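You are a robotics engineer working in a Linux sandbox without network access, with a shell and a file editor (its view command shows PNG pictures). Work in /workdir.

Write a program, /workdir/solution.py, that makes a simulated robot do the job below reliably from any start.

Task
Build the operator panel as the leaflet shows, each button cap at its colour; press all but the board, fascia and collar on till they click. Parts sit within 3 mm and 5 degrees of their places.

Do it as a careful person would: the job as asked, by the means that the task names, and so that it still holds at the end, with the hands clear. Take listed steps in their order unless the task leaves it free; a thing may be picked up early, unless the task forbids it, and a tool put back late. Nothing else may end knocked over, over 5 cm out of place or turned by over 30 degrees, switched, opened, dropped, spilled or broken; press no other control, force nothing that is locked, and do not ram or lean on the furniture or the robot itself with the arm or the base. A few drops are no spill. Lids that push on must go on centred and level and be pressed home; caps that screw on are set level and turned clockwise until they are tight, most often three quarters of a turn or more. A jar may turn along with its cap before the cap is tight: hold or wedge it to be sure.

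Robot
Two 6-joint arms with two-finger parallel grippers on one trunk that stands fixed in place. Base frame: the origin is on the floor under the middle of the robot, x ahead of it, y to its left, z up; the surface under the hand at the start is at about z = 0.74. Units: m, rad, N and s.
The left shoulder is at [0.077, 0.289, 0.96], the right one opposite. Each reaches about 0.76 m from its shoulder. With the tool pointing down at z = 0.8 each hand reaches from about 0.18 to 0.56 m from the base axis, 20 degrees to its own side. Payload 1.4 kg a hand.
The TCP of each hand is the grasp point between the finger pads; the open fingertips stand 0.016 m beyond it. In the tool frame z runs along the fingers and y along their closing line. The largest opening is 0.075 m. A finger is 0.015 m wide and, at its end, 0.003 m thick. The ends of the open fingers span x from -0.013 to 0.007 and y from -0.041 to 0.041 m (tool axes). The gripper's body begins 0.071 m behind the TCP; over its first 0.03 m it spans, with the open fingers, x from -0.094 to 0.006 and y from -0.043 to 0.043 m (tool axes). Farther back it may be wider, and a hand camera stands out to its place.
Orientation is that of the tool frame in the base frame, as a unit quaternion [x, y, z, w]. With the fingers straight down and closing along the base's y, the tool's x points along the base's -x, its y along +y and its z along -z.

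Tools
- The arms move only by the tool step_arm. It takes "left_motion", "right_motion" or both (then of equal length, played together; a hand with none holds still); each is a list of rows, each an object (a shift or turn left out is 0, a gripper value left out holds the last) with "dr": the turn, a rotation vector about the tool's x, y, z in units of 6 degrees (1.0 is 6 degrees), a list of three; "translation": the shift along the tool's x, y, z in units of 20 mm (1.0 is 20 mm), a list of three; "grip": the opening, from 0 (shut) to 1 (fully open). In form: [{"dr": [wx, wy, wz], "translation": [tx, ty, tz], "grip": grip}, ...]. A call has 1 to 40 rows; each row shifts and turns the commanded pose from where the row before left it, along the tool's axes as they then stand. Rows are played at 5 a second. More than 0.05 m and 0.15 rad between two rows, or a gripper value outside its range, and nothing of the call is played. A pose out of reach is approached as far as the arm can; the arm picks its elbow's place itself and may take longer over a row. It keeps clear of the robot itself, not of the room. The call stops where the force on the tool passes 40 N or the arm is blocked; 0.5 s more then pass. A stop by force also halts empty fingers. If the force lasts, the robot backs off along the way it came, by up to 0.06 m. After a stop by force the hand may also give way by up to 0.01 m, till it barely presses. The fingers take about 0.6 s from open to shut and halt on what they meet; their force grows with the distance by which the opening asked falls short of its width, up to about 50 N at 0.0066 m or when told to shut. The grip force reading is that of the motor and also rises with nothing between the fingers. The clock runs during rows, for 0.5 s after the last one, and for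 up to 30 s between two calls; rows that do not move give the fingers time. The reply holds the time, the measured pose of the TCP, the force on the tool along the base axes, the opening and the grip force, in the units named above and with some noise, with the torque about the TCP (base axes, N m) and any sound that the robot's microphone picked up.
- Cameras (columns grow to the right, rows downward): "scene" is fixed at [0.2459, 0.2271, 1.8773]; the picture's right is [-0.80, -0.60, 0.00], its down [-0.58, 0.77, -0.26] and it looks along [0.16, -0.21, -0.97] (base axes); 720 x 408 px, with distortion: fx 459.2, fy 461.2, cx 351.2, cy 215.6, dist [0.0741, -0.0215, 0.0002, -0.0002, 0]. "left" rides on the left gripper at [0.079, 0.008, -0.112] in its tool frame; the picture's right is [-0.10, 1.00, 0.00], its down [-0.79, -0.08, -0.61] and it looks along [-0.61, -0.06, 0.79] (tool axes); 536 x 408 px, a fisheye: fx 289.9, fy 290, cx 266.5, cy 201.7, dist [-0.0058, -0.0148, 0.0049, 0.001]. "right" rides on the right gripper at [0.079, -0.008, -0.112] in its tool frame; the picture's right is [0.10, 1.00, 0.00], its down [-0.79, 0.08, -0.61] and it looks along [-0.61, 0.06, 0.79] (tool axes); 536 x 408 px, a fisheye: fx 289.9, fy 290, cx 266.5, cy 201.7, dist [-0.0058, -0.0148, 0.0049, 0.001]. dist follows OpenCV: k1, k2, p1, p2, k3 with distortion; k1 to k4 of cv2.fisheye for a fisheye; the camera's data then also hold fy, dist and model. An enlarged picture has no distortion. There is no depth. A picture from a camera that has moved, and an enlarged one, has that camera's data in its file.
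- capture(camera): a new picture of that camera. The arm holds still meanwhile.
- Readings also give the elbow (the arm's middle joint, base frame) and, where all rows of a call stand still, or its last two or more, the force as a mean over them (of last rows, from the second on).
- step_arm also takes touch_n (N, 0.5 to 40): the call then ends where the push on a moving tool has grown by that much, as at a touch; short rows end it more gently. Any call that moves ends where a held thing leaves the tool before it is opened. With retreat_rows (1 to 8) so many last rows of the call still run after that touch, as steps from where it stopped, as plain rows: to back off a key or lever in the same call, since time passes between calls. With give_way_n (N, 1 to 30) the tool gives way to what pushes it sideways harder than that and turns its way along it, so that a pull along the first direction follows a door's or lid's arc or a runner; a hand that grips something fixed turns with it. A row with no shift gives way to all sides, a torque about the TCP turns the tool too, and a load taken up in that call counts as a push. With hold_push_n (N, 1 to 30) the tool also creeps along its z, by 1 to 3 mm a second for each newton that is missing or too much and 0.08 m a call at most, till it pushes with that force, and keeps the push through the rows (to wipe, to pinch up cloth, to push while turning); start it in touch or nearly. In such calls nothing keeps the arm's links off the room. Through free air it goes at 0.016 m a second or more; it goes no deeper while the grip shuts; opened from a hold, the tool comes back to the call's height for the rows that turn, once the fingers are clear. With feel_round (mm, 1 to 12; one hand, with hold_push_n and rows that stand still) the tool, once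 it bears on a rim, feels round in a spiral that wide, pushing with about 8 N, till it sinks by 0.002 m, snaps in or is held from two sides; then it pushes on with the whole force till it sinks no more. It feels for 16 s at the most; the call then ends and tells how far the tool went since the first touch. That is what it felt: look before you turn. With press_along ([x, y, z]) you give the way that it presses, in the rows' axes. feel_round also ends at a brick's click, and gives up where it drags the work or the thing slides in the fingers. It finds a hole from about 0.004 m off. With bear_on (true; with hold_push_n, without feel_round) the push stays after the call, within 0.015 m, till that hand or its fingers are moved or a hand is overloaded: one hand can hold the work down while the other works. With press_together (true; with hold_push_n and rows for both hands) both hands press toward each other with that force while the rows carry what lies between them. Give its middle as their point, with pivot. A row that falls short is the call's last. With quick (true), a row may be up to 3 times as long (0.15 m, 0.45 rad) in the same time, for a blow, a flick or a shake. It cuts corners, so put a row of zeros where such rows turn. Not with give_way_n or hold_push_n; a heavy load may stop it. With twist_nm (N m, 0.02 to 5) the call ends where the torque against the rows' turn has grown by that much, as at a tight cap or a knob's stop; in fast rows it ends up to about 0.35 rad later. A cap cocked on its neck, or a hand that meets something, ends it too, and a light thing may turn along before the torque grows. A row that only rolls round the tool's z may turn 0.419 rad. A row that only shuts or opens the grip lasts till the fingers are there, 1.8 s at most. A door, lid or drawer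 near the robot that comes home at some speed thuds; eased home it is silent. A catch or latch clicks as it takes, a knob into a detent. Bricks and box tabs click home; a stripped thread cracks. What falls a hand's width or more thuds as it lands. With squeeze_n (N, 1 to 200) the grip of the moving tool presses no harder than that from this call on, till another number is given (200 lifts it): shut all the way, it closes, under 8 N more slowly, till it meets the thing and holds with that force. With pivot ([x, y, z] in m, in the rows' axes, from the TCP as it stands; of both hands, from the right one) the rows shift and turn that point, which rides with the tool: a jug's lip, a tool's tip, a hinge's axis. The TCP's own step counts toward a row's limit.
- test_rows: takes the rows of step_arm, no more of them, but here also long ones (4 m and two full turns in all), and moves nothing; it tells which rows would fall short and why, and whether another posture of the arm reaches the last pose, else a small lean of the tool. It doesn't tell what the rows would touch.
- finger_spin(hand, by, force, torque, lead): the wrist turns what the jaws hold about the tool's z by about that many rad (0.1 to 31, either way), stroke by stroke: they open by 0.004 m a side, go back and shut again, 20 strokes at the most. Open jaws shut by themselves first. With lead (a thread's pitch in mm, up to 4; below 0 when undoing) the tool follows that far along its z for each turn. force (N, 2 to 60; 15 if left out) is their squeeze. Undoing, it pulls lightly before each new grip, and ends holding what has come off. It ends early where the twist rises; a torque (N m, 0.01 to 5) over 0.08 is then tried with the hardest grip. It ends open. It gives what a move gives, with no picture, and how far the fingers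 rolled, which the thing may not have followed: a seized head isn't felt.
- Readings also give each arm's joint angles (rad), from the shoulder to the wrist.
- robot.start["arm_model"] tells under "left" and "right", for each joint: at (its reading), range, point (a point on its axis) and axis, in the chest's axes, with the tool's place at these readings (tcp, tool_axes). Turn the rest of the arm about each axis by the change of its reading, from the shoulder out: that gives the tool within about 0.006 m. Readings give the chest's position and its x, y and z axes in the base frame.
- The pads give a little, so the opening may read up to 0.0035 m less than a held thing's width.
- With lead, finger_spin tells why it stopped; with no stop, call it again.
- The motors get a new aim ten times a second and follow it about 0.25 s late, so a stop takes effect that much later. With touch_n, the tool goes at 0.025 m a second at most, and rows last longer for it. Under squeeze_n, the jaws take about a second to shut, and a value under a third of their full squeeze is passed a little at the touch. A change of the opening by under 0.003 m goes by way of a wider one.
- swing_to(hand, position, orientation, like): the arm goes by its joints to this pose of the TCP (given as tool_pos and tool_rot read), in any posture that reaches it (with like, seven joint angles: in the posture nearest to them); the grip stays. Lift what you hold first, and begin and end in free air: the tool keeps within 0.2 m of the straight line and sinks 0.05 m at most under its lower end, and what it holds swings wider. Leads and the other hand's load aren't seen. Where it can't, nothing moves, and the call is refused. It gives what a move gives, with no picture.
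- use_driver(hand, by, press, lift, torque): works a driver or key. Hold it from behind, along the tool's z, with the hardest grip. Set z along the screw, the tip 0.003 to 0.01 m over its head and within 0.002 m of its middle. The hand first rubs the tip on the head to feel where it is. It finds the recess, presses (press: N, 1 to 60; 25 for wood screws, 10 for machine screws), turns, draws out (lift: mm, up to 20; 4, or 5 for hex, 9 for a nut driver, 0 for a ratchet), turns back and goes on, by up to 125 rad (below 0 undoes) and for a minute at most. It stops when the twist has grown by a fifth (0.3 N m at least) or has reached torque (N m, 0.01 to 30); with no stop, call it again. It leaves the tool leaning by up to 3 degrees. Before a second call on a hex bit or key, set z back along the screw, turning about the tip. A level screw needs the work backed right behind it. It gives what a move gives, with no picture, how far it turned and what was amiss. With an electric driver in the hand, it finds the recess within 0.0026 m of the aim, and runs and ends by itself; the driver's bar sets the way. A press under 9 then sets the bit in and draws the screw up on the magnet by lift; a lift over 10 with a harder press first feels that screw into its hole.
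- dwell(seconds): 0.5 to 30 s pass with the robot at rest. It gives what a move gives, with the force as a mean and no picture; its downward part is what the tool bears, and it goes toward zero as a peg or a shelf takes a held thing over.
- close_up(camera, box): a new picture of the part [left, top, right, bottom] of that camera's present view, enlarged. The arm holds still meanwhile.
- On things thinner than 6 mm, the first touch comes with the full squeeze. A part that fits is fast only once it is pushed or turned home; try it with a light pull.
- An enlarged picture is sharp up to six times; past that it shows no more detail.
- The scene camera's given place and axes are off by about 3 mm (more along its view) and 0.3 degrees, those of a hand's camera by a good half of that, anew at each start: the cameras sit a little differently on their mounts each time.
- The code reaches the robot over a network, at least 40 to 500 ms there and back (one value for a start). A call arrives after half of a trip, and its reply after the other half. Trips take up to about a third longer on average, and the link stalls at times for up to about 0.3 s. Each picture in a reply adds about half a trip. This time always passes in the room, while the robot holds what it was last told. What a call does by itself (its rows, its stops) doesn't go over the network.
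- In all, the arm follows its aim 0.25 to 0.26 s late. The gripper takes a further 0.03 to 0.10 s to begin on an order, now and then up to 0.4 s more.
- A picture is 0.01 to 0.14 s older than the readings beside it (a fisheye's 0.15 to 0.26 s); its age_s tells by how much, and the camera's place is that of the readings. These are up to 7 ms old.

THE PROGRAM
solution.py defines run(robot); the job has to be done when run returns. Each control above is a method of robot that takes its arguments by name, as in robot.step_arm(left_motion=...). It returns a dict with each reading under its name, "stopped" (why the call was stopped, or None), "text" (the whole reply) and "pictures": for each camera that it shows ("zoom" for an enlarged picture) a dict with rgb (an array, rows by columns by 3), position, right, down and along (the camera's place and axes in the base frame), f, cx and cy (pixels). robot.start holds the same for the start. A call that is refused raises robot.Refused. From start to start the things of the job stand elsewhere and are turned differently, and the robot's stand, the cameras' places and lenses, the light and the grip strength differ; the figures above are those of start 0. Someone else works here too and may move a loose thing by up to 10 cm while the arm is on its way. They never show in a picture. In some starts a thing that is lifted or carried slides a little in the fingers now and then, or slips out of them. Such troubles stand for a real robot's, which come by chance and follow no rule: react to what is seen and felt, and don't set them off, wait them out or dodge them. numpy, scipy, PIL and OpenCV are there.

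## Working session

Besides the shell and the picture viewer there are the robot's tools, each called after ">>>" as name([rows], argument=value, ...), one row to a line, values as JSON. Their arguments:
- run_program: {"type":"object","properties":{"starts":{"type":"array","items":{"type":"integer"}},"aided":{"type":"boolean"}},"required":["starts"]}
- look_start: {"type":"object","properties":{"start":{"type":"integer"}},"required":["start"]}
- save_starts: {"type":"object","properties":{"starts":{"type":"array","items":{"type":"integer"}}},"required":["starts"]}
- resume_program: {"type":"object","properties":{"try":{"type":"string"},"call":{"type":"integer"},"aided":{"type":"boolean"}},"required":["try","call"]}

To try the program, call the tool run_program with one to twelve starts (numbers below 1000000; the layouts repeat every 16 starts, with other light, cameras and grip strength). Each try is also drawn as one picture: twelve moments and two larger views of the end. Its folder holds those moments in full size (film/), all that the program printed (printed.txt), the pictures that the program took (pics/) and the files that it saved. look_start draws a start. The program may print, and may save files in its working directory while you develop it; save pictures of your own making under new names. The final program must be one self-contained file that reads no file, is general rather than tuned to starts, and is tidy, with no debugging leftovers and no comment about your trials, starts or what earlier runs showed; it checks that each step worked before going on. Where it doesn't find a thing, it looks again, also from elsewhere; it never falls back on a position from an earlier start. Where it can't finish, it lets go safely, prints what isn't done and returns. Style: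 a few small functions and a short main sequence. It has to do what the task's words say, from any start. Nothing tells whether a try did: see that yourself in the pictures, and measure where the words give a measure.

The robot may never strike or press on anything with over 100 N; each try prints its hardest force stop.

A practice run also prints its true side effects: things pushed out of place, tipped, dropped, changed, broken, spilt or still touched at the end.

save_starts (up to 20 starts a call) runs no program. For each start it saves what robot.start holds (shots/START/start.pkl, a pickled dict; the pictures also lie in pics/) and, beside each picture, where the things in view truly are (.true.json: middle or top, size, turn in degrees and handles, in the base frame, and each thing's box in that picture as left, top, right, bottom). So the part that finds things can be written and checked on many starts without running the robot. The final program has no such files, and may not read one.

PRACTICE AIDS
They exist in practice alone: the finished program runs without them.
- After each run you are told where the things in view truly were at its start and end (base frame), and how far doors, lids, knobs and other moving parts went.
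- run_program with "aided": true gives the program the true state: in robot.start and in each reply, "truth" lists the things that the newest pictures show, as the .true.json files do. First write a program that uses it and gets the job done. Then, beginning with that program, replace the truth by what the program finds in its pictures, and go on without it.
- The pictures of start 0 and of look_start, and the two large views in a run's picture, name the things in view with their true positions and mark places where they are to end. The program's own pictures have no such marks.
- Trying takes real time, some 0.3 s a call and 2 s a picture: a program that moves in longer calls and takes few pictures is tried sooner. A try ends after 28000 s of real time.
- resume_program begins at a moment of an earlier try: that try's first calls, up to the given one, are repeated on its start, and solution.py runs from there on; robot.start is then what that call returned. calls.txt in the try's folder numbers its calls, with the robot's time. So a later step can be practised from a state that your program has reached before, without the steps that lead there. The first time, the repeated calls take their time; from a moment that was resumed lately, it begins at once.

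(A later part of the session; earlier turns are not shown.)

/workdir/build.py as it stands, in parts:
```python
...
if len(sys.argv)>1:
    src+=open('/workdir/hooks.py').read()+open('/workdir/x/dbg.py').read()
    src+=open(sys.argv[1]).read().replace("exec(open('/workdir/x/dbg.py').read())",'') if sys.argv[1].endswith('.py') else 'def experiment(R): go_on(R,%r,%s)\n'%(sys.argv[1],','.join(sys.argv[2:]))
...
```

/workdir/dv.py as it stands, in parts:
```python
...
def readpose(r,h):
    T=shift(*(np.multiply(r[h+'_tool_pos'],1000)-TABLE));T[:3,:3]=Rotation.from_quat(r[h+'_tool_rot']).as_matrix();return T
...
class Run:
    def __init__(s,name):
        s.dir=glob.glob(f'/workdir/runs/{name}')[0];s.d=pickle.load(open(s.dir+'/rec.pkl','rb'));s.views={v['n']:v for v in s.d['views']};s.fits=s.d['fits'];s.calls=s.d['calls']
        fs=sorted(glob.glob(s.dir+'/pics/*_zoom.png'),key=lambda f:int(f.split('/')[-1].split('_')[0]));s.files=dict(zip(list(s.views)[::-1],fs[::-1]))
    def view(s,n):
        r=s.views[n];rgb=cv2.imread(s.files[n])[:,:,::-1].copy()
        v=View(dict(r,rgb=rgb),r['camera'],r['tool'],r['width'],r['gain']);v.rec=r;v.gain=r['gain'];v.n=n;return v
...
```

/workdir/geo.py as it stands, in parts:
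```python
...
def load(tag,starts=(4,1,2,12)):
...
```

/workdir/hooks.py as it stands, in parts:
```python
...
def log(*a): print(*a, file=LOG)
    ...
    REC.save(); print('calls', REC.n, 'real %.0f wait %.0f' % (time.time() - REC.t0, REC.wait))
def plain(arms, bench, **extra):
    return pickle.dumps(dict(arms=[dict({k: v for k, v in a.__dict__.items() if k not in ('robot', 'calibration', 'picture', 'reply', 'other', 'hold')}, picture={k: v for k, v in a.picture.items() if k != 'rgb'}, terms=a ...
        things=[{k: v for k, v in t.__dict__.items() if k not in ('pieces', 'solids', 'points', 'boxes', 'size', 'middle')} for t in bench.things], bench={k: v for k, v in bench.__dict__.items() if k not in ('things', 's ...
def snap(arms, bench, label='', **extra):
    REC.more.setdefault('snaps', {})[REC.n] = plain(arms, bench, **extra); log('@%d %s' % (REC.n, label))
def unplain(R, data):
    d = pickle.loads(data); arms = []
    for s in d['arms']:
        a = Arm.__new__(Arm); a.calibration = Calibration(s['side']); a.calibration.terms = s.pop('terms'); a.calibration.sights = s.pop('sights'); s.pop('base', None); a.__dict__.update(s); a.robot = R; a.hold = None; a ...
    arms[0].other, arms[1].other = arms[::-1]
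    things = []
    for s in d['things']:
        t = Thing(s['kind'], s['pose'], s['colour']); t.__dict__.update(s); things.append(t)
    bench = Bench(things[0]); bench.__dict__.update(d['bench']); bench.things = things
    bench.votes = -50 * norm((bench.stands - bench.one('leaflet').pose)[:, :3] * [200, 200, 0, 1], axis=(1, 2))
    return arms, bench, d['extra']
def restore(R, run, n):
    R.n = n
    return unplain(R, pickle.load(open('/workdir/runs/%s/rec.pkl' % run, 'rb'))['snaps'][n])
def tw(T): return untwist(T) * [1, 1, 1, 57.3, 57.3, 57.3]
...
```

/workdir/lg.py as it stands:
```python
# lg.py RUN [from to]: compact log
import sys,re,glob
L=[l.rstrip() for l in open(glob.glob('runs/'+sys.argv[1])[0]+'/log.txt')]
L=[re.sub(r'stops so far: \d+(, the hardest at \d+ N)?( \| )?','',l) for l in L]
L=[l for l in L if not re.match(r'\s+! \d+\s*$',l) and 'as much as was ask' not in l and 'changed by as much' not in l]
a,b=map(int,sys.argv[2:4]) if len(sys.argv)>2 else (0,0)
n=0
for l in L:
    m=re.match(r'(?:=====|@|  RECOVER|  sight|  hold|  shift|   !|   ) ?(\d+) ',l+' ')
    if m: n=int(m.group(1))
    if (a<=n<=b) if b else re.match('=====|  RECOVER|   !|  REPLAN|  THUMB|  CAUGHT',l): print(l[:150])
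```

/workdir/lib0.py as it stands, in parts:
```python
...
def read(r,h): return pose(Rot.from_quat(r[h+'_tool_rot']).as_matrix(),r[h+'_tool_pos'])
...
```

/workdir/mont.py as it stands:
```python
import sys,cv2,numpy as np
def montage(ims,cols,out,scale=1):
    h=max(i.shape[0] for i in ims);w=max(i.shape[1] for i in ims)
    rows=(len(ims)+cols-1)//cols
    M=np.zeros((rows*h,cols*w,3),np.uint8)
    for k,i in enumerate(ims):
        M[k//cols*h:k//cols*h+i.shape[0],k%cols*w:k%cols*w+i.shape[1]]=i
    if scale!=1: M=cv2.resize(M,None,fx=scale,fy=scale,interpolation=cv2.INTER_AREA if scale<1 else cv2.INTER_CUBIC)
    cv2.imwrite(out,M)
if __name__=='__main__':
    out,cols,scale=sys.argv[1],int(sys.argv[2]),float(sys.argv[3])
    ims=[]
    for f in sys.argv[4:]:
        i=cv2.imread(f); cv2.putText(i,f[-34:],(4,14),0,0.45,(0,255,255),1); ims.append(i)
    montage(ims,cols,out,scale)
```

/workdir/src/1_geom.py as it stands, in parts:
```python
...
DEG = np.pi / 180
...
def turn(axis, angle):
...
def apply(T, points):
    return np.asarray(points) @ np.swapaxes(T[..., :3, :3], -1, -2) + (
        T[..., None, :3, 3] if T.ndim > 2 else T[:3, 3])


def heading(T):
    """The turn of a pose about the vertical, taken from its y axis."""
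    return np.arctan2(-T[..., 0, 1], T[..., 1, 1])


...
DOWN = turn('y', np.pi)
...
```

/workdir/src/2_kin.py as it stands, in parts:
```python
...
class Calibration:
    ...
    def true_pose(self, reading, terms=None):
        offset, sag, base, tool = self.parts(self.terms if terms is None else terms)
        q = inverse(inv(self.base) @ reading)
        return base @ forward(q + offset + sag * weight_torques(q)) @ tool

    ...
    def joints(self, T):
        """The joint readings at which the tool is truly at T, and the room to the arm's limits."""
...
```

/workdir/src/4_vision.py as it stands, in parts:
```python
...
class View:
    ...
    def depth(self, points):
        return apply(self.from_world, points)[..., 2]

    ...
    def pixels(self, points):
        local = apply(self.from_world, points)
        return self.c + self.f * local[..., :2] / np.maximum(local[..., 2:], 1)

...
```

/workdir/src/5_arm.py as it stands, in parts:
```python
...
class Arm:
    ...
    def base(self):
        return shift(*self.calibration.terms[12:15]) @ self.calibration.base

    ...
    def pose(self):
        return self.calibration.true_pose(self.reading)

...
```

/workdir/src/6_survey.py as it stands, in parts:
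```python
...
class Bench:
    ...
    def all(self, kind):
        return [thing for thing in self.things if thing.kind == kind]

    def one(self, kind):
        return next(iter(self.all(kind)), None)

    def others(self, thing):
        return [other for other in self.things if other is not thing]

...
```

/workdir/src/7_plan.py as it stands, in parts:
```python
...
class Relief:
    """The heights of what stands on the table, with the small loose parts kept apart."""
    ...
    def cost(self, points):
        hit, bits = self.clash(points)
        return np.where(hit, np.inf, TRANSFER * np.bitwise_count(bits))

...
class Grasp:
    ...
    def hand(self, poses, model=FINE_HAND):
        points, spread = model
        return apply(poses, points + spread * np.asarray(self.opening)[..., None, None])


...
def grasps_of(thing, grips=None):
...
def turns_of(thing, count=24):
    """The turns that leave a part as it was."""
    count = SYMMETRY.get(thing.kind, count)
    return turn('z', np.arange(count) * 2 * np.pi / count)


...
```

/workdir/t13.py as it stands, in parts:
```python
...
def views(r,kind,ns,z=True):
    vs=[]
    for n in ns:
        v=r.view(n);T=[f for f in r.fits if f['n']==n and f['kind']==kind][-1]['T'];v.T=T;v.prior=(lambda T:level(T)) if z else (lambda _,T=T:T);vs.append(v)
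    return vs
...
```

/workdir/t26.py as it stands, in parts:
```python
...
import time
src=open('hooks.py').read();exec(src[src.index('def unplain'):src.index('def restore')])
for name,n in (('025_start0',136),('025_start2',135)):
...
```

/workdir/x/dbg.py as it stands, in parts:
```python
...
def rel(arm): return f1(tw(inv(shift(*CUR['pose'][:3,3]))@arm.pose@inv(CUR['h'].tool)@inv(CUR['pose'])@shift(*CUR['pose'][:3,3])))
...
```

```bash
cd /workdir; for s in 32 34 36 45; do echo "--- $s"; python lg.py 026_start$s | cut -c1-90 | sed 's/=====//; s/  */ /g' | paste -sd'|' | cut -c1-3500; done
```

```text
--- 32
 134 relay l p40 w18 [640. 41.] -> [392. 156.] aside| 160 board l p10 w34 [571. 302.] -> [518. 46.] FINAL| 198 screen r p40 w32 [340. 263.] -> [539. 57.] FINAL| 224 relay r p25 w22 [392. 156.] -> [500. 3.] FINAL| RECOVER 227 the relay is not where it was| 232 relay r p25 w22 [403. 152.] -> [500. 3.] FINAL| 262 relay l p10 w22 [405. -77.] -> [499. 93.] FINAL| 291 fascia r p50 w70 [ 690. -299.] -> [518. 46.] FINAL| 326 rivet l p20 w14 [343. 179.] -> [581. 155.] FINAL| 354 rivet r p35 w14 [ 658. -114.] -> [453. 152.] FINAL| 380 rivet r p40 w14 [659. -57.] -> [582. -61.] FINAL| CAUGHT 407| CAUGHT 421| 435 rivet r p40 w14 [647. -5.] -> [455. -63.] FINAL| CAUGHT 464| 477 window l p25 w48 [486. 476.] -> [538. 58.] FINAL| 513 green cap r p10 w18 [ 371. -224.] -> [470. -26.] FINAL| 538 white cap l p10 w18 [ 353. -104.] -> [470. 60.] FINAL| CAUGHT 563| 577 green cap l p10 w18 [ 322. -149.] -> [470. 115.] FINAL| CAUGHT 602| 616 yellow cap r p10 w18 [ 523. -375.] -> [471. 3.] FINAL| 643 orange cap r p15 w18 [ 400. -136.] -> [472. 33.] FINAL| 670 blue cap r p25 w18 [ 442. -346.] -> [471. 89.] FINAL| CAUGHT 694| CAUGHT 706| CAUGHT 719| CAUGHT 730| 741 knob l p20 w22 [ 362. -173.]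 -> [549. 132.] FINAL| CAUGHT 768| 783 knob r p35 w22 [ 496. -185.] -> [509. 130.] FINAL| CAUGHT 809| CAUGHT 818| CAUGHT 826| CAUGHT 837| CAUGHT 849| CAUGHT 857| CAUGHT 867| CAUGHT 877| CAUGHT 885| 896 collar r p20 w44 [ 345. -314.] -> [537. -29.] FINAL| 925 mushroom r p20 w36 [ 545. -511.] -> [536. -27.] FINAL
--- 34
 132 relay l p50 w18 [709. 176.] -> [488. 204.] aside| REPLAN| 135 rivet l p50 w14 [703. 14.] -> [422. 98.] aside| CAUGHT 152| CAUGHT 161| 176 board l p25 w34 [672. 373.] -> [575. 35.] FINAL| 213 screen l p45 w32 [415. 401.] -> [597. 49.] FINAL| 235 relay l p15 w22 [389. 178.] -> [555. 82.] FINAL| RECOVER 263 no relay can be brought to its place| RECOVER 267 no relay can be brought to its place| RECOVER 270 no relay can be brought to its place| RECOVER 273 no relay can be brought to its place
--- 36
 137 board l p10 w34 [464. 391.] -> [398. 117.] FINAL| 171 screen l p5 w32 [318. 491.] -> [420. 128.] FINAL| 197 relay l p20 w22 [569. 404.] -> [378. 73.] FINAL| 225 relay l p5 w22 [250. 430.] -> [380. 166.] FINAL| 252 fascia r p35 w35 [ 461. -188.] -> [398. 116.] FINAL| 285 rivet l p10 w14 [361. 291.] -> [337. 229.] FINAL| RECOVER 289 the rivet is not where it was| 404 rivet r p10 w14 [274. 138.] -> [330. 13.] FINAL| 430 rivet l p5 w14 [271. 228.] -> [466. 222.] FINAL| 456 rivet l p0 w14 [213. 366.] -> [340. 228.] FINAL| RECOVER 481 no rivet can be brought to its place| RECOVER 601 no rivet can be brought to its place| RECOVER 721 no rivet can be brought to its place| RECOVER 838 no rivet can be brought to its place
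--- 45
 131 board l p40 w34 [739. 451.] -> [613. 133.] FINAL| CAUGHT 161| 182 screen l p30 w72 [511. 418.] -> [635. 146.] FINAL| 208 relay l p20 w22 [465. 501.] -> [595. 181.] FINAL| CAUGHT 231| 245 relay l p25 w22 [518. 348.] -> [595. 90.] FINAL| CAUGHT 267| CAUGHT 278| 295 orange cap r p15 w18 [ 521. -164.] -> [416. 84.] aside| 324 knob r p15 w22 [535. -99.] -> [440. -36.] aside| 351 fascia r p40 w35 [ 685. -157.] -> [ 608. -108.] aside| 378 fascia l p35 w70 [ 608. -108.] -> [584. 444.] aside| 406 fascia l p25 w70 [584. 444.] -> [614. 133.] FINAL| 440 rivet l p10 w14 [414. -79.] -> [552. 241.] FINAL| 465 rivet l p20 w14 [577. 330.] -> [551. 26.] FINAL| 490 rivet l p35 w14 [476. 257.] -> [677. 239.] FINAL| 514 rivet l p50 w14 [459. 5.] -> [675. 23.] FINAL| CAUGHT 533| 548 window l p20 w48 [425. 373.] -> [635. 147.] FINAL| THUMB| 592 orange cap l p15 w18 [416. 84.] -> [565. 118.] FINAL| 617 green cap l p15 w18 [391. 17.] -> [567. 203.] FINAL| 642 white cap l p20 w18 [500. -36.] -> [566. 147.] FINAL| 668 yellow cap l p25 w18 [ 446. -156.] -> [565. 90.] FINAL| 698 green cap r p40 w18 [ 541. -286.] -> [565. 63.] FINAL| CAUGHT 721| CAUGHT 731| CAUGHT 741| CAUGHT 752| CAUGHT 765| CAUGHT 778| CAUGHT 792| 806 blue cap r p20 w18 [ 433. -330.] -> [488. 12.] aside| 832 blue cap l p15 w18 [488. 12.] -> [567. 176.] FINAL| 858 knob l p20 w22 [440. -36.] -> [605. 218.] FINAL| CAUGHT 882| 895 knob l p30 w22 [508. 118.] -> [645. 218.] FINAL| CAUGHT 919| CAUGHT 932| CAUGHT 945| 960 collar l p35 w44 [415. 151.] -> [630. 57.] FINAL| CAUGHT 982| CAUGHT 993| CAUGHT 1000| CAUGHT 1011| CAUGHT 1023| CAUGHT 1032| CAUGHT 1042| CAUGHT 1054| 1075 mushroom l p50 w36 [ 488. -249.] -> [631. 57.] FINAL
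```

```bash
cd /workdir; python lg.py 026_start32 783 895 | cut -c1-100; echo; python lg.py 026_start45 960 1074 | cut -c1-100
```

```text
@783
===== 783 knob r p35 w22 [ 496. -185.] -> [509. 130.] FINAL
  sight 787 q0.94 st0.60 -2.2 3.5 1.3 -0.0
    791 lower x4  : 1.7 0.6 0.4 Fz 0.3
  sight 793 q0.95 st0.50 -0.0 0.2 0.1 0.0
    796 lower x3  : -1.4 -0.5 -1.2 Fz 0.6
  picked w20.7 1.9 0.1 0.4
  hold 801 q1.00 0.6 -0.1 0.0 -0.0 -0.1 0.0
  shift 801 q0.94 joint 0.81 0.9 1.2 0.8 refine 0.2 0.2 0.1
    804 lower x2  : -0.4 -0.8 10.7 -0.2 0.2 0.0 Fz -0.3
    808 lower x4  : 2.1 2.4 7.4 0.7 -0.7 -0.1 Fz 3.4
    809 press x1 4.0 : 1.9 3.1 7.1 0.6 -0.7 0.1 Fz 3.2
  CAUGHT 809
  hold 812 q0.92 -0.0 0.0 -0.0 0.0 0.1 -0.0
  shift 812 q0.83 joint 0.75 0.1 0.7 0.3 refine 0.2 0.3 0.1
    813 lower x0  : -2.1 -3.6 12.2 -0.8 0.7 -0.0 Fz -0.4
    817 lower x4  : 2.1 1.1 7.9 0.3 -0.2 -0.0 Fz 1.0
    818 press x1 4.0 : 2.2 1.4 7.8 0.6 -0.3 -0.1 Fz 2.7
  CAUGHT 818
  hold 821 q0.92 0.0 -0.0 -0.0 0.0 0.1 -0.0
  shift 821 q0.88 joint 0.75 0.1 1.0 0.3 refine 0.1 0.4 0.1
    822 lower x0  : -3.1 -4.3 11.5 -1.0 0.9 -0.1 Fz 0.4
    825 lower x3  : 1.5 1.3 8.3 0.5 -0.5 0.0 Fz 1.6
    826 press x1 4.0 : 1.9 2.3 8.3 0.5 -0.7 0.0 Fz 0.8
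  CAUGHT 826
  hold 829 q0.95 0.0 0.0 -0.0 -0.0 0.1 -0.0
  shift 829 q0.94 joint 0.74 0.4 0.6 0.5 refine 0.2 0.3 0.1
    833 lower x3  : -1.9 -1.2 7.9 -0.1 0.1 0.0 Fz -0.4
    836 lower x3  : 1.2 2.0 7.5 0.6 -0.4 -0.0 Fz 0.8
    837 press x1 4.0 : 1.4 2.3 7.4 0.4 -0.4 -0.1 Fz 1.4
  CAUGHT 837
  hold 842 q1.00 0.1 -0.0 -0.1 -0.0 0.0 0.0
  shift 842 q0.88 joint 0.78 0.6 -0.0 0.9 refine 0.2 0.2 0.1
    845 lower x2  : -0.7 -0.9 8.7 0.1 -0.2 0.2 Fz 0.4
    848 lower x3  : 2.1 1.6 7.7 0.8 -0.6 -0.3 Fz 2.9
    849 press x1 4.0 : 2.4 1.9 7.6 1.0 -0.7 -0.1 Fz 2.7
  CAUGHT 849
  hold 852 q0.98 0.1 -0.0 -0.1 0.0 0.1 -0.0
  shift 852 q0.94 joint 0.75 0.2 -0.3 0.2 refine 0.1 0.3 0.1
    853 lower x0  : -4.4 -4.7 12.2 -1.0 1.0 -0.0 Fz 0.3
    856 lower x3  : 2.2 0.9 8.6 0.6 -0.5 0.0 Fz 0.5
    857 press x1 4.0 : 2.4 1.6 9.3 0.7 -0.8 -0.2 Fz -0.2
  CAUGHT 857
  hold 860 q0.94 -0.0 -0.0 -0.0 0.0 0.0 -0.0
  shift 860 q0.84 joint 0.75 0.3 0.1 0.5 refine 0.1 0.4 0.1
    863 lower x2  : -1.7 -0.4 10.6 -0.0 -0.1 0.1 Fz 0.5
    866 lower x3  : 0.5 1.2 7.6 0.6 -0.6 0.0 Fz 0.7
    867 press x1 4.0 : 0.6 1.6 7.8 0.6 -0.6 0.1 Fz 0.7
  CAUGHT 867
  hold 870 q0.98 -0.0 -0.0 0.0 -0.0 0.1 -0.0
  shift 870 q0.89 joint 0.73 -0.1 0.8 0.6 refine 0.2 0.4 0.1
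    873 lower x2  : -0.5 -0.7 9.8 0.2 -0.3 0.0 Fz -1.0
    876 lower x3  : 1.0 1.5 7.8 0.6 -0.6 -0.1 Fz 1.7
    877 press x1 4.0 : 1.7 0.8 7.1 0.6 -0.6 -0.3 Fz 1.1
  CAUGHT 877
  hold 880 q0.94 0.0 0.0 0.0 -0.0 0.0 -0.0
  shift 880 q0.94 joint 0.73 0.1 0.6 0.3 refine 0.2 0.3 0.1
    881 lower x0  : -4.6 -5.8 9.7 -1.1 1.1 -0.1 Fz 0.4
    884 lower x3  : 1.3 1.2 8.8 0.7 -0.7 0.1 Fz 1.9
    885 press x1 4.0 : 1.6 0.9 8.4 0.7 -0.7 -0.0 Fz 2.6
  CAUGHT 885
  hold 888 q0.97 0.1 -0.0 -0.1 0.0 0.1 -0.0
  shift 888 q0.83 joint 0.75 -0.1 0.3 0.3 refine 0.2 0.3 0.1
    890 lower x1  : -2.0 -1.5 8.4 -0.1 0.2 -0.3 Fz -0.4
    893 lower x3  : -1.3 -1.5 7.0 0.2 -0.2 0.0 Fz 4.7
    894 press x1 4.0 : -2.5 -1.5 -0.6 -0.3 0.2 0.2 Fz -0.2 SNAP

@960
===== 960 collar l p35 w44 [415. 151.] -> [630.  57.] FINAL
  sight 963 q0.92 st0.60 0.1 -0.6 0.5 -0.0
    967 lower x4  : -0.4 -0.9 -0.3 Fz 0.6
  sight 969 q0.92 st0.48 -0.0 0.5 0.5 -0.0
    972 lower x3  : -0.1 0.1 -0.6 Fz 0.4
  picked w42.3 0.6 0.5 -0.1
  hold 977 q0.83 0.2 0.1 0.1 0.1 -0.0 -0.0
  shift 977 q0.63 joint 0.79 0.2 0.0 -0.3 refine 0.4 0.6 0.0
    980 lower x2  : -1.4 0.4 17.2 0.2 0.3 0.1 Fz -0.7
    982 lower x2  : -0.1 -0.6 16.7 0.0 -0.5 -0.1 Fz 3.8
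  CAUGHT 982
  hold 985 q0.77 -0.0 -0.0 0.0 0.0 0.1 -0.0
  shift 985 q0.66 joint 0.83 0.6 -0.2 0.2 refine 0.4 0.1 0.1
    990 lower x4  : 1.2 0.7 21.2 0.1 -0.2 0.0 Fz 0.3
    993 lower x3  : 3.6 0.5 17.0 -0.5 -0.8 -0.1 Fz 2.0
  CAUGHT 993
  hold 996 q0.70 -0.0 0.0 0.1 0.0 0.2 -0.0
  shift 996 q0.75 joint 0.84 1.0 2.5 -0.2 refine 0.2 0.3 0.1
    998 lower x1  : -1.9 0.7 18.9 -0.0 -0.2 -0.1 Fz -1.1
    1000 lower x2  : 2.5 0.9 18.1 -0.4 -0.5 0.1 Fz -1.2
  CAUGHT 1000
  hold 1003 q0.78 -0.1 -0.0 -0.0 0.0 -0.2 -0.0
  shift 1003 q0.72 joint 0.84 0.8 0.3 0.6 refine 0.5 0.3 0.1
    1008 lower x4  : -1.3 2.2 17.3 0.1 0.0 -0.4 Fz -0.7
    1011 lower x3  : -0.7 0.6 14.9 -0.2 -0.3 0.0 Fz 3.8
  CAUGHT 1011
  hold 1015 q0.79 -0.1 -0.0 0.0 0.0 0.1 -0.0
  shift 1015 q0.63 joint 0.82 0.6 0.1 0.5 refine 0.5 0.1 0.1
    1020 lower x4  : 0.9 -3.4 20.9 -0.1 0.4 0.2 Fz -0.8
    1023 lower x3  : 3.9 -3.6 16.6 -0.3 -0.8 0.0 Fz 2.3
  CAUGHT 1023
  hold 1026 q0.68 -0.0 0.0 0.1 0.0 0.3 -0.0
  shift 1026 q0.64 joint 0.83 -0.2 -0.1 0.0 refine 0.1 0.2 -0.0
    1029 lower x2  : -1.1 -3.3 20.4 -0.3 -0.3 -0.0 Fz -0.3
    1032 lower x3  : 1.6 -4.0 17.7 -0.5 -0.9 -0.1 Fz 2.5
  CAUGHT 1032
  hold 1035 q0.76 -0.1 -0.0 -0.0 0.1 -0.1 -0.1
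  shift 1035 q0.59 joint 0.82 0.3 0.2 0.1 refine 0.4 0.2 0.1
    1037 lower x1  : 1.8 -2.6 31.5 -0.4 -1.1 0.1 Fz 1.6
    1042 lower x5  : -1.2 -1.5 15.0 -0.1 -0.7 0.3 Fz 4.6
  CAUGHT 1042
  hold 1046 q0.80 -0.1 0.0 0.0 0.1 0.1 -0.0
  shift 1046 q0.63 joint 0.82 0.4 0.3 0.2 refine 0.4 0.0 0.1
    1051 lower x4  : -0.4 3.0 18.8 0.0 0.2 -0.1 Fz -1.2
    1054 lower x3  : 0.8 2.4 16.1 -0.3 -0.6 -0.1 Fz 4.0
  CAUGHT 1054
  hold 1058 q0.83 -0.1 -0.0 -0.0 0.1 0.1 -0.1
  shift 1058 q0.72 joint 0.79 1.1 0.6 0.3 refine 0.5 0.1 0.1
    1062 lower x3  : -3.0 -0.0 21.1 0.0 -0.2 -0.1 Fz -0.2
    1070 lower x8  : -1.5 0.5 -1.2 0.0 -0.3 -0.1 Fz 3.5
```

```bash
cd /workdir; cat > t27.py <<'E'
from dv import *
src=open('hooks.py').read();exec(src[src.index('def unplain'):src.index('def restore')])
r=Run('026_start36');print(list(r.d['snaps']))
arms,B,_=unplain(None,r.d['snaps'][285])
for t in B.things: print(t.kind,t.pose[:3,3].round(),t.loose,end='; ')
print()
h=B.one('housing').pose[:3,3]
p=np.array([447-415+h[0],302-100+h[1],13])
ims=[]
for n,v in r.views.items():
    if 289<=n<404:
        w=r.view(n);uv=w.pixels(p);F=[(f['kind'],round(f['q'],2),f['T'][:3,3].round()) for f in r.fits if f['n']==n]
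        if (uv>0).all() and (uv<536).all(): 
            print(n,v['caller'],uv.round(),F[:6])
            if len(ims)<6:
                im=w.rgb[:,:,::-1].copy();cv2.circle(im,tuple(uv.astype(int)),25,(0,0,255),1);ims.append(im)
montage(ims,3,'v/a.png',.8)
E
python t27.py | cut -c1-1200
```

```text
[137, 171, 197, 225, 252, 285, 430, 456, 481]
housing [396. 119.   0.] False; leaflet [589. 140.   0.] False; fascia [396. 119.  35.] False; collar [ 228. -258.    0.] True; mushroom [ 333. -332.    0.] True; cap [263.   6.   0.] True; cap [241. -91.   0.] True; cap [ 306. -165.    0.] True; cap [ 345. -118.    0.] True; cap [342. -75.   0.] True; cap [ 248. -359.    0.] True; relay [376.  75.  18.] False; board [396. 119.  12.] False; window [277. 322.   0.] True; screen [419. 130.  22.] False; relay [379. 167.  18.] False; rivet [271. 228.   0.] True; rivet [213. 366.   0.] True; rivet [361. 291.   0.] True; rack [247. 123.   0.] False; knob [193. 100.   0.] True; rivet [274. 138.   0.] True; knob [ 186. -356.    0.] True; 
292 scan<search [318. 344.] []
293 look<scan [265. 252.] [('cap', np.float64(0.25), array([435., 318.,  -1.])), ('knob', np.float64(0.16), array([432., 319.,  -4.])), ('rivet', np.float64(0.42), array([431., 319.,  -5.])), ('window', np.float64(0.01), array([435., 327.,  -3.])), ('screen', np.float64(0.07), array([445., 307.,   8.]))]
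296 scan<search [385. 261.] []
297 look<scan [240. 271.] [('cap', np.float64(0.24), array([436., 318.,   0.])), ('knob', np.float64(0.25), array([433., 316.,  -2.])), ('rivet', np.float64(0.51), array([432., 317.,  -3.])), ('window', np.float64(0.01), array([435., 313.,   1.])), ('screen', np.float64(0.02), array([437., 332.,  -5.]))]
300 scan<search [197. 289.] []
301 look<scan [296. 258.] [('cap', np.float64(0.31), array([437., 319.,  -1.])), ('knob', np.float64(0.13), array([434., 321.,  -3.])), ('rivet', np.float64(0.52), array([434., 321.,  -4.])), ('window', np.float64(0.01), array([448., 307.,   6.])), ('screen', np.float64(0.05), array([449., 308.,   7.]))]
304 scan<search [227. 432.] []
305 look<scan [285. 233.] [('cap', np.float64(0.24), array([434., 319.,  -2.])), ('knob', np.float64(0.18), array([437., 316.,  -1.])), ('rivet', np.float64(0.4), array([429., 321.,  -5.])), ('window', np.float64(0.04), array([446., 335.,   5.])), ('screen', np.float64(0.11), array([446., 308.,   4.]))]
308 scan<search [446. 383.] []
309 look<scan [219. 255.] [('cap', np.float64(0.32), array([432., 319.,  -1.])), ('knob', np.float64(0.28), array([435., 316.,   1.])), ('rivet', np.float64(0.49), array([426., 319.,  -4.])), ('window', np.float64(0.07), array([444., 308.,   7.])), ('screen', np.float64(0.22), array([443., 306.,   7.]))]
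312 scan<search [140. 333.] []
313 look<scan [303. 257.] [('cap', np.float64(0.27), array([437., 318.,  -2.])), ('knob', np.float64(0.17), array([437., 314.,  -3.])), ('rivet', np.float64(0.41), array([432., 321.,  -5.])), ('window', np.float64(0.01), array([438., 316.,  -3.])), ('screen', np.float64(0.03), array([435., 307.,  -6.]))]
316 scan<search [280. 138.] []
317 look<scan [270. 139.] [('cap', np.float64(0.38), array([435., 318.,  -2.])), ('knob', np.float64(0.17), array([434., 319.,  -5.])), ('rivet', np.float64(0.61), array([435., 318.,  -3.])), ('window', np.float64(0.01), array([430., 310.,  -8.])), ('screen', np.float64(0.04), array([436., 309.,   0.]))]
320 scan<search [507. 251.] []
321 look<scan [202. 302.] [('cap', np.float64(0.37), array([433., 318.,   0.])), ('knob', np.float64(0.25), array([427., 317.,  -2.])), ('rivet', np.float64(0.51), array([426., 317.,  -2.])), ('window', np.float64(0.02), array([432., 314.,   0.])), ('screen', np.float64(0.04), array([444., 336.,  -5.]))]
325 scan<search [389. 287.] []
326 look<scan [260. 300.] [('cap', np.float64(0.27), array([435., 314., -13.])), ('knob', np.float64(0.22), array([436., 313., -13.])), ('rivet', np.float64(0.39), array([434., 314., -13.])), ('window', np.float64(0.05), array([443., 306., -12.])), ('screen', np.float64(0.05), array([442., 306.,  -9.]))]
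338 scan<search [245. 456.] []
346 scan<search [358. 345.] []
350 scan<search [ 65. 113.] []
351 look<scan [315. 206.] [('cap', np.float64(0.27), array([438., 319.,  -1.])), ('knob', np.float64(0.21), array([435., 320.,  -3.])), ('rivet', np.float64(0.39), array([435., 322.,  -5.])), ('window', np.float64(0.02), array([443., 305.,  -2.])), ('screen', np.float64(0.03), array([437., 309.,  -7.]))]
367 scan<search [146. 474.] []
370 scan<search [303. 477.] []
373 scan<search [509. 425.] []
374 look<scan [240. 234.] [('cap', np.float64(0.5), array([436., 310., -10.])), ('knob', np.float64(0.58), array([436., 309., -10.])), ('rivet', np.float64(0.74), array([435., 310.,  -9.])), ('window', np.float64(0.03), array([441., 314.,  -3.])), ('screen', np.float64(0.1), array([430., 327.,  -6.]))]
```

View /workdir/v/a.png

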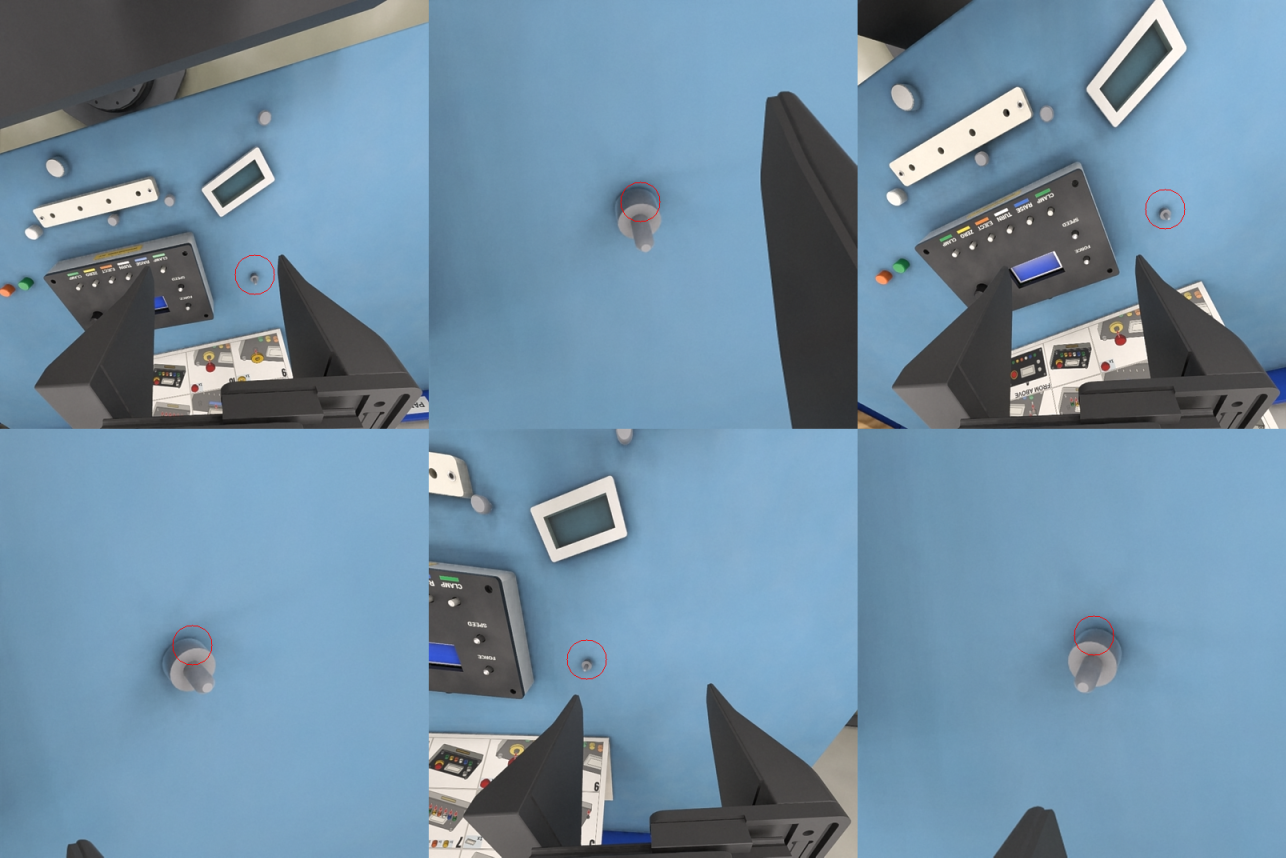

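```bash
cd /workdir; cat >> t27.py <<'E'
print('----')
p=np.array([361,291,13]);ims=[]
for n,v in r.views.items():
    if 130<=n<=289:
        w=r.view(n);uv=w.pixels(p)
        if (uv>0).all() and (uv<536).all() and w.depth(p)>0:
            print(n,v['caller'],uv.round())
            im=w.rgb[:,:,::-1].copy();cv2.circle(im,tuple(uv.astype(int)),25,(0,0,255),1);cv2.putText(im,str(n),(5,25),0,.9,(0,255,255),2);ims.append(im)
montage(ims[-6:],3,'v/a.png',.6)
for n,nm,k,rep in r.calls:
    if 250<=n<=289 and nm=='step_arm':
        a=arms['right_motion' in k];T=a.calibration.true_pose(readpose(rep,a.side));print(n,a.side[0],T[:3,3].round(),round(rep['t'],1),end=' | ')
E
python t27.py | sed -n '/----/,$p' | cut -c1-1500
```

```text
----
136 scan<first_look [327. 457.]
156 look<line_up [527. 214.]
256 look<sight [130. 507.]
262 look<sight [149. 489.]
270 look<line_up [241. 323.]
285 look<inspect [190. 387.]
289 look<sight [270. 267.]
250 l [379. 165.  41.] 361.1 | 251 l [379. 165.  41.] 362.6 | 252 l [374. 167.  70.] 364.6 | 253 l [209. 512. 261.] 369.8 | 254 r [ 518. -201.   60.] 375.4 | 257 r [ 516. -201.   54.] 378.3 | 258 r [ 516. -200.   47.] 379.5 | 259 r [ 517. -202.   42.] 380.8 | 260 r [ 516. -202.   38.] 382.0 | 263 r [ 517. -202.   33.] 384.7 | 264 r [ 517. -202.   29.] 386.0 | 265 r [ 515. -202.   20.] 387.2 | 266 r [ 516. -201.   20.] 388.9 | 267 r [ 513. -202.   35.] 390.6 | 268 r [454. 103. 106.] 395.6 | 271 r [456. 108.  94.] 398.4 | 272 r [454. 109.  89.] 399.7 | 273 r [454. 110.  83.] 400.9 | 274 r [454. 110.  77.] 402.2 | 275 r [454. 110.  71.] 403.4 | 276 r [453. 109.  66.] 404.6 | 277 r [453. 110.  61.] 405.9 | 278 r [454. 109.  56.] 407.1 | 279 r [454. 111.  56.] 408.4 | 280 r [454. 109.  56.] 409.7 | 281 r [454. 109.  55.] 410.9 | 282 r [455. 113.  54.]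 412.6 | 283 r [453. 111.  78.] 414.6 | 286 r [ 194. -445.  262.] 425.6 | 287 l [359. 293.  72.] 429.6 | 
```

View /workdir/v/a.png

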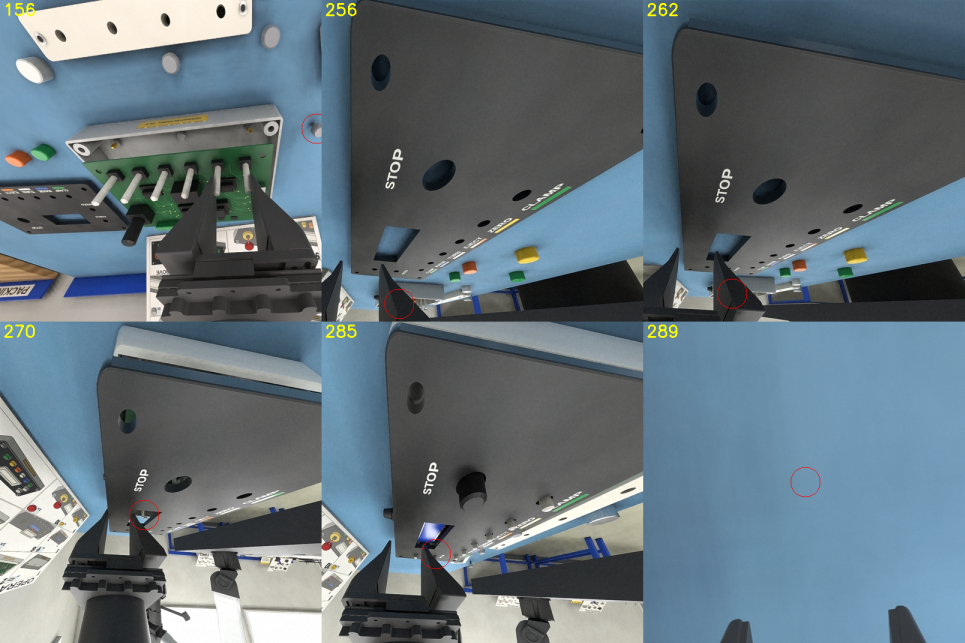

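```bash
cd /workdir; ls runs/026_start36 runs/026_start36/film; sed -n '280,292p' runs/026_start36/calls.txt | cut -c1-200; python -c "
import cv2,glob
for f in sorted(glob.glob('runs/026_start36/film/*.png'))[:2]: print(f,cv2.imread(f).shape)"
```

```text
runs/026_start36:
calls.txt
film
film.png
log.txt
pics
printed.txt
rec.pkl
solution.py

runs/026_start36/film:
00_0s.png
01_48s.png
02_92s.png
03_156s.png
04_249s.png
05_391s.png
06_611s.png
07_755s.png
08_940s.png
09_1163s.png
10_1435s.png
11_1711s.png
280 409.7 s step_arm
281 410.9 s step_arm
282 412.6 s step_arm
283 414.6 s step_arm
284 415.8 s dwell
285 415.9 s close_up
286 425.6 s step_arm
287 429.6 s step_arm
288 430.8 s dwell
289 430.9 s close_up
290 434.3 s step_arm
291 435.5 s dwell
292 435.6 s close_up
runs/026_start36/film/00_0s.png (400, 640, 3)
runs/026_start36/film/01_48s.png (400, 640, 3)
```

```bash
cd /workdir; python -c "
import cv2,glob
from mont import montage
F=sorted(glob.glob('runs/026_start36/film/*.png'))
montage([cv2.imread(F[k]) for k in (3,4,5,6)],2,'v/a.png',1)"
```

```text
(no output)
```

View /workdir/v/a.png

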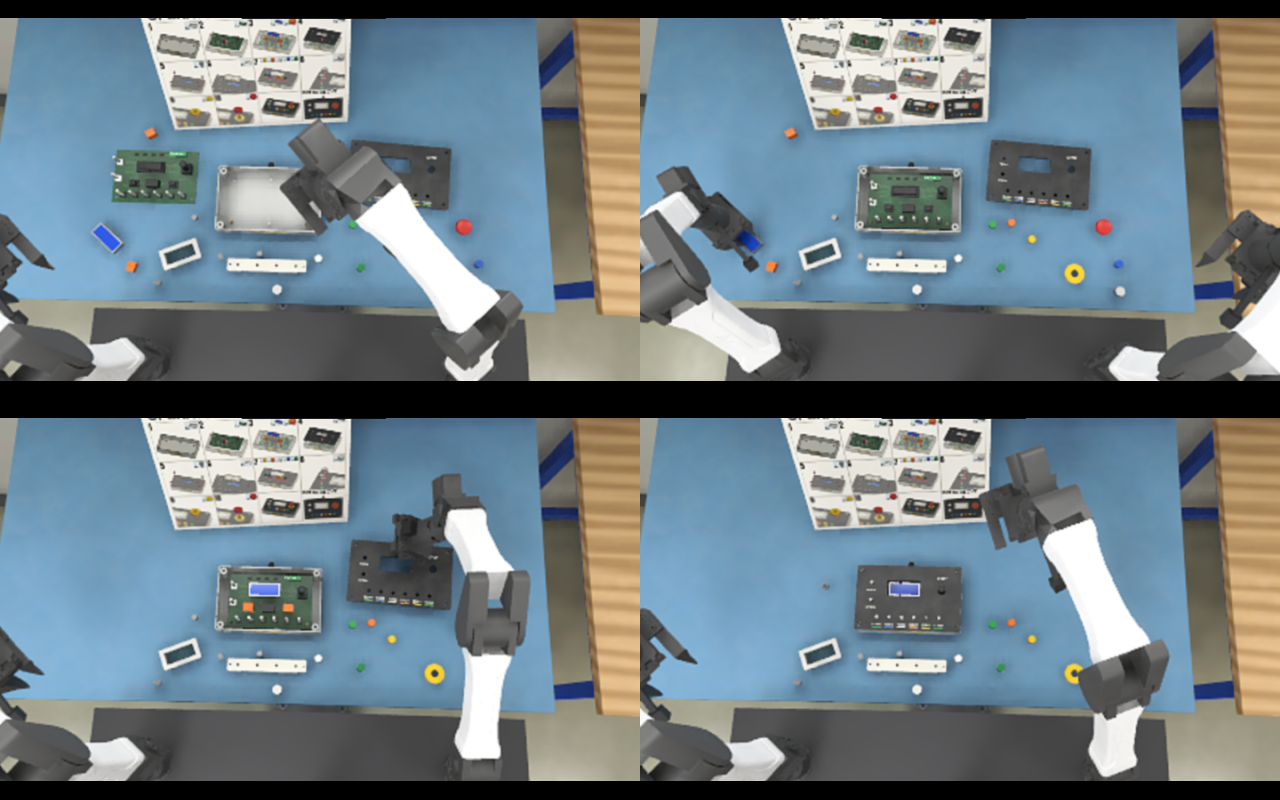

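```bash
cd /workdir
cat >> dv.py <<'E'
_h=open('/workdir/hooks.py').read();exec(_h[_h.index('def plain'):_h.index('def snap')]+_h[_h.index('def unplain'):_h.index('def restore')])
def state(name,n=None):
    d=pickle.load(open(glob.glob(f'/workdir/runs/{name}')[0]+'/rec.pkl','rb'))['snaps'];return unplain(None,d[n or max(d)])
E
python lg.py 026_start34 132 135; python lg.py 026_start32 150 160;python lg.py 026_start32 224 236; cat > t28.py <<'E'
from dv import *
arms,B,_=state('026_start34')
t=[t for t in B.all('relay') if t.loose][0];print(t.pose[:3,3],heading(t.pose)/DEG,arms[0].base[:3,3])
G=grasps_of(t);rel=Relief(B,B.others(t))
for sk in (0,12,-12):
  for tu in turns_of(t):
    T=t.pose@turn('z',sk*DEG)@tu@G.tool;q,room=arms[0].calibration.joints(T);c=rel.cost(G.hand(T))
    for k in range(len(T)):
        if room[k]>-.3: print(sk,'w',G.width[k],'p%.0f'%np.degrees(np.arccos(-T[k,2,2])),'z%.0f'%T[k,2,3],q[k],'room %.2f'%room[k],c[k])
E
python t28.py
```

```text
@132 surveyed
===== 132 relay l p50 w18 [709. 176.] -> [488. 204.] aside
  sight 135 q0.96 st0.55 4.7 -8.4 0.4 0.0
  REPLAN
===== 135 rivet l p50 w14 [703.  14.] -> [422.  98.] aside
  hold 152 q0.89 0.4 0.1 0.1 0.0 0.2 0.0
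    155 lower x2  : -1.4 -0.0 2.0 0.2 0.2 -0.3 Fz -0.1
    158 lower x3  : 4.6 -1.0 -1.0 -0.4 -0.7 0.1 Fz 6.1
@160
===== 160 board l p10 w34 [571. 302.] -> [518.  46.] FINAL
@224
===== 224 relay r p25 w22 [392. 156.] -> [500.   3.] FINAL
  RECOVER 227 the relay is not where it was
===== 232 relay r p25 w22 [403. 152.] -> [500.   3.] FINAL
  sight 236 q0.99 st0.72 0.7 0.2 -0.1 -0.1
[717.58 172.32   0.41] 36.740582812896875 [ 73.7  265.34 216.36]
0 w 18.0 p50 z21 [-0.3   1.58  0.19  0.68  0.64  0.73] room -0.25 inf
0 w 18.0 p55 z20 [-0.32  1.38  0.66  0.34  0.7   0.69] room 0.22 inf
0 w 18.0 p60 z19 [-0.34  1.33  0.82  0.13  0.76  0.64] room 0.38 inf
0 w 18.0 p50 z25 [-0.3   1.58  0.19  0.69  0.64  0.73] room -0.25 inf
0 w 18.0 p55 z24 [-0.32  1.37  0.66  0.34  0.7   0.69] room 0.22 inf
0 w 18.0 p60 z23 [-0.34  1.32  0.83  0.14  0.76  0.64] room 0.39 inf
0 w 22.0 p55 z20 [-0.03  1.39  0.64  0.35 -0.74 -0.63] room 0.20 inf
0 w 22.0 p60 z19 [-0.01  1.34  0.81  0.14 -0.81 -0.58] room 0.37 inf
0 w 22.0 p55 z24 [-0.03  1.38  0.64  0.36 -0.74 -0.63] room 0.20 inf
0 w 22.0 p60 z23 [-0.01  1.33  0.82  0.15 -0.81 -0.58] room 0.38 inf
12 w 22.0 p45 z22 [-0.08  1.39  0.55  0.47 -0.47 -0.47] room 0.11 0.0
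12 w 22.0 p50 z21 [-0.07  1.29  0.82  0.23 -0.53 -0.45] room 0.38 0.0
12 w 22.0 p55 z20 [-0.06  1.24  0.98  0.03 -0.57 -0.41] room 0.54 inf
12 w 22.0 p60 z19 [-0.04  1.22  1.1  -0.16 -0.62 -0.37] room 0.66 inf
12 w 22.0 p45 z26 [-0.08  1.39  0.55  0.48 -0.47 -0.47] room 0.11 0.0
12 w 22.0 p50 z25 [-0.07  1.28  0.82  0.24 -0.53 -0.45] room 0.37 0.0
12 w 22.0 p55 z24 [-0.06  1.23  0.98  0.04 -0.57 -0.41] room 0.54 inf
12 w 22.0 p60 z23 [-0.04  1.21  1.1  -0.15 -0.62 -0.37] room 0.66 inf
-12 w 18.0 p45 z22 [-0.26  1.39  0.57  0.46  0.43  0.54] room 0.13 inf
-12 w 18.0 p50 z21 [-0.28  1.29  0.82  0.22  0.48  0.51] room 0.38 inf
-12 w 18.0 p55 z20 [-0.29  1.24  0.99  0.02  0.53  0.48] room 0.55 inf
-12 w 18.0 p60 z19 [-0.3   1.21  1.11 -0.16  0.58  0.44] room 0.67 inf
-12 w 18.0 p45 z26 [-0.26  1.38  0.56  0.47  0.43  0.54] room 0.12 inf
-12 w 18.0 p50 z25 [-0.28  1.28  0.82  0.23  0.48  0.51] room 0.38 inf
-12 w 18.0 p55 z24 [-0.29  1.23  0.99  0.03  0.53  0.48] room 0.55 inf
-12 w 18.0 p60 z23 [-0.3   1.2   1.11 -0.16  0.58  0.44] room 0.67 inf
```

```bash
cd /workdir; cat > t29.py <<'E'
# offsets at the snap (along the tool's heading, across it) by kind and pitch
import re,glob,sys,numpy as np,collections
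from dv import *
out=collections.defaultdict(list)
for d in sorted(glob.glob('runs/'+sys.argv[1])):
    r=pickle.load(open(d+'/rec.pkl','rb'));calls={c[0]:c for c in r['calls']}
    for blk in open(d+'/log.txt').read().split('=====')[1:]:
        m=re.match(r' (\d+) (?:\w+ )??(\w+) ([lr]) p(\d+) w(\d+) .*FINAL',blk)
        if not m: continue
        L=[l for l in blk.split('THUMB')[0].split('\n') if re.match(r'\s+\d+ (lower|press)',l) and len(l.split(':')[1].split('Fz')[0].split())==6]
        if not L: continue
        l=L[-1];n=int(l.split()[0]);v=np.array(l.split(':')[1].split('Fz')[0].split(),float)
        if v[2]>2.5: continue
        T=readpose(calls[n][3],'left' if m[3]=='l' else 'right');h=heading(T)
        e=apply(turn('z',-h),v[:3]);out[m[2]].append((int(m[4]),*e,blk.count('CAUGHT')))
for k,v in out.items():
    v=np.array(sorted(v));print(k,len(v),'mean',v[:,1:4].mean(0),'sd',v[:,1:4].std(0),'caught',v[:,4].sum());print('   ',' '.join('p%d:%.1f,%.1f%s'%(a[0],a[1],a[2],'(%d)'%a[4] if a[4] else '') for a in v))
E
python t29.py '02[456]_*'
```

```text
board 6 mean [-0.12 -0.33 -0.8 ] sd [0.3  0.67 0.86] caught 3.0
    p10:-0.2,-0.2 p10:0.3,-0.9 p15:-0.1,-0.4 p25:0.0,0.5 p40:-0.7,-1.4(1) p40:-0.1,0.4(2)
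screen 6 mean [ 0.2  -0.03 -0.85] sd [1.29 0.6  0.76] caught 0.0
    p5:-0.8,-0.2 p30:-0.8,-0.5 p30:1.6,0.9 p30:2.3,0.1 p40:-0.0,-0.9 p45:-1.1,0.4
relay 11 mean [ 0.48 -0.21 -0.88] sd [0.58 0.65 0.41] caught 6.0
    p5:1.5,0.2 p10:1.1,0.7(1) p10:1.3,0.3 p15:-0.1,0.2 p20:-0.2,-1.4(1) p20:0.1,-0.7 p20:0.3,0.1 p25:-0.3,-0.3(2) p25:0.3,-0.1 p25:0.7,0.1 p35:0.5,-1.4(2)
fascia 3 mean [ 0.67 -0.01  0.2 ] sd [0.45 0.21 0.41] caught 0.0
    p25:0.4,-0.2 p35:0.3,-0.1 p50:1.3,0.3
rivet 11 mean [ 0.22 -0.18 -0.73] sd [0.85 1.08 0.62] caught 4.0
    p0:0.2,0.6 p5:0.6,-0.1 p10:-0.0,0.8 p10:1.3,1.3 p20:-0.6,-0.4 p20:0.5,-0.1 p35:-0.4,0.4 p35:0.5,-0.4 p40:-1.6,-0.7(2) p40:0.2,-0.4(1) p50:1.6,-3.1(1)
window 2 mean [-0.04  0.99 -0.8 ] sd [0.66 0.59 0.4 ] caught 0.0
    p20:-0.7,0.4 p25:0.6,1.6
cap 12 mean [-0.53 -0.15 -0.62] sd [0.74 0.76 0.52] caught 13.0
    p10:-0.8,0.0(1) p10:-0.3,-0.4(1) p10:-0.3,0.4 p10:0.5,-0.5 p15:-0.7,0.2 p15:-0.6,-0.3 p15:-0.2,0.9 p15:0.6,-1.0 p20:-0.6,-0.0 p25:-2.1,-1.0(4) p25:-0.1,-1.3 p40:-1.7,1.3(7)
knob 4 mean [-1.74 -0.03 -0.65] sd [0.74 0.64 0.22] caught 14.0
    p20:-1.2,-0.0(1) p20:-0.9,0.2(1) p30:-2.0,-1.0(3) p35:-2.8,0.7(9)
collar 2 mean [-0.16  0.12 -0.95] sd [1.42 0.06 0.25] caught 8.0
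    p20:1.3,0.2 p35:-1.6,0.1(8)
mushroom 2 mean [-0.4  -0.22 -1.15] sd [0.3  0.19 0.45] caught 0.0
    p20:-0.7,-0.4 p50:-0.1,-0.0
```

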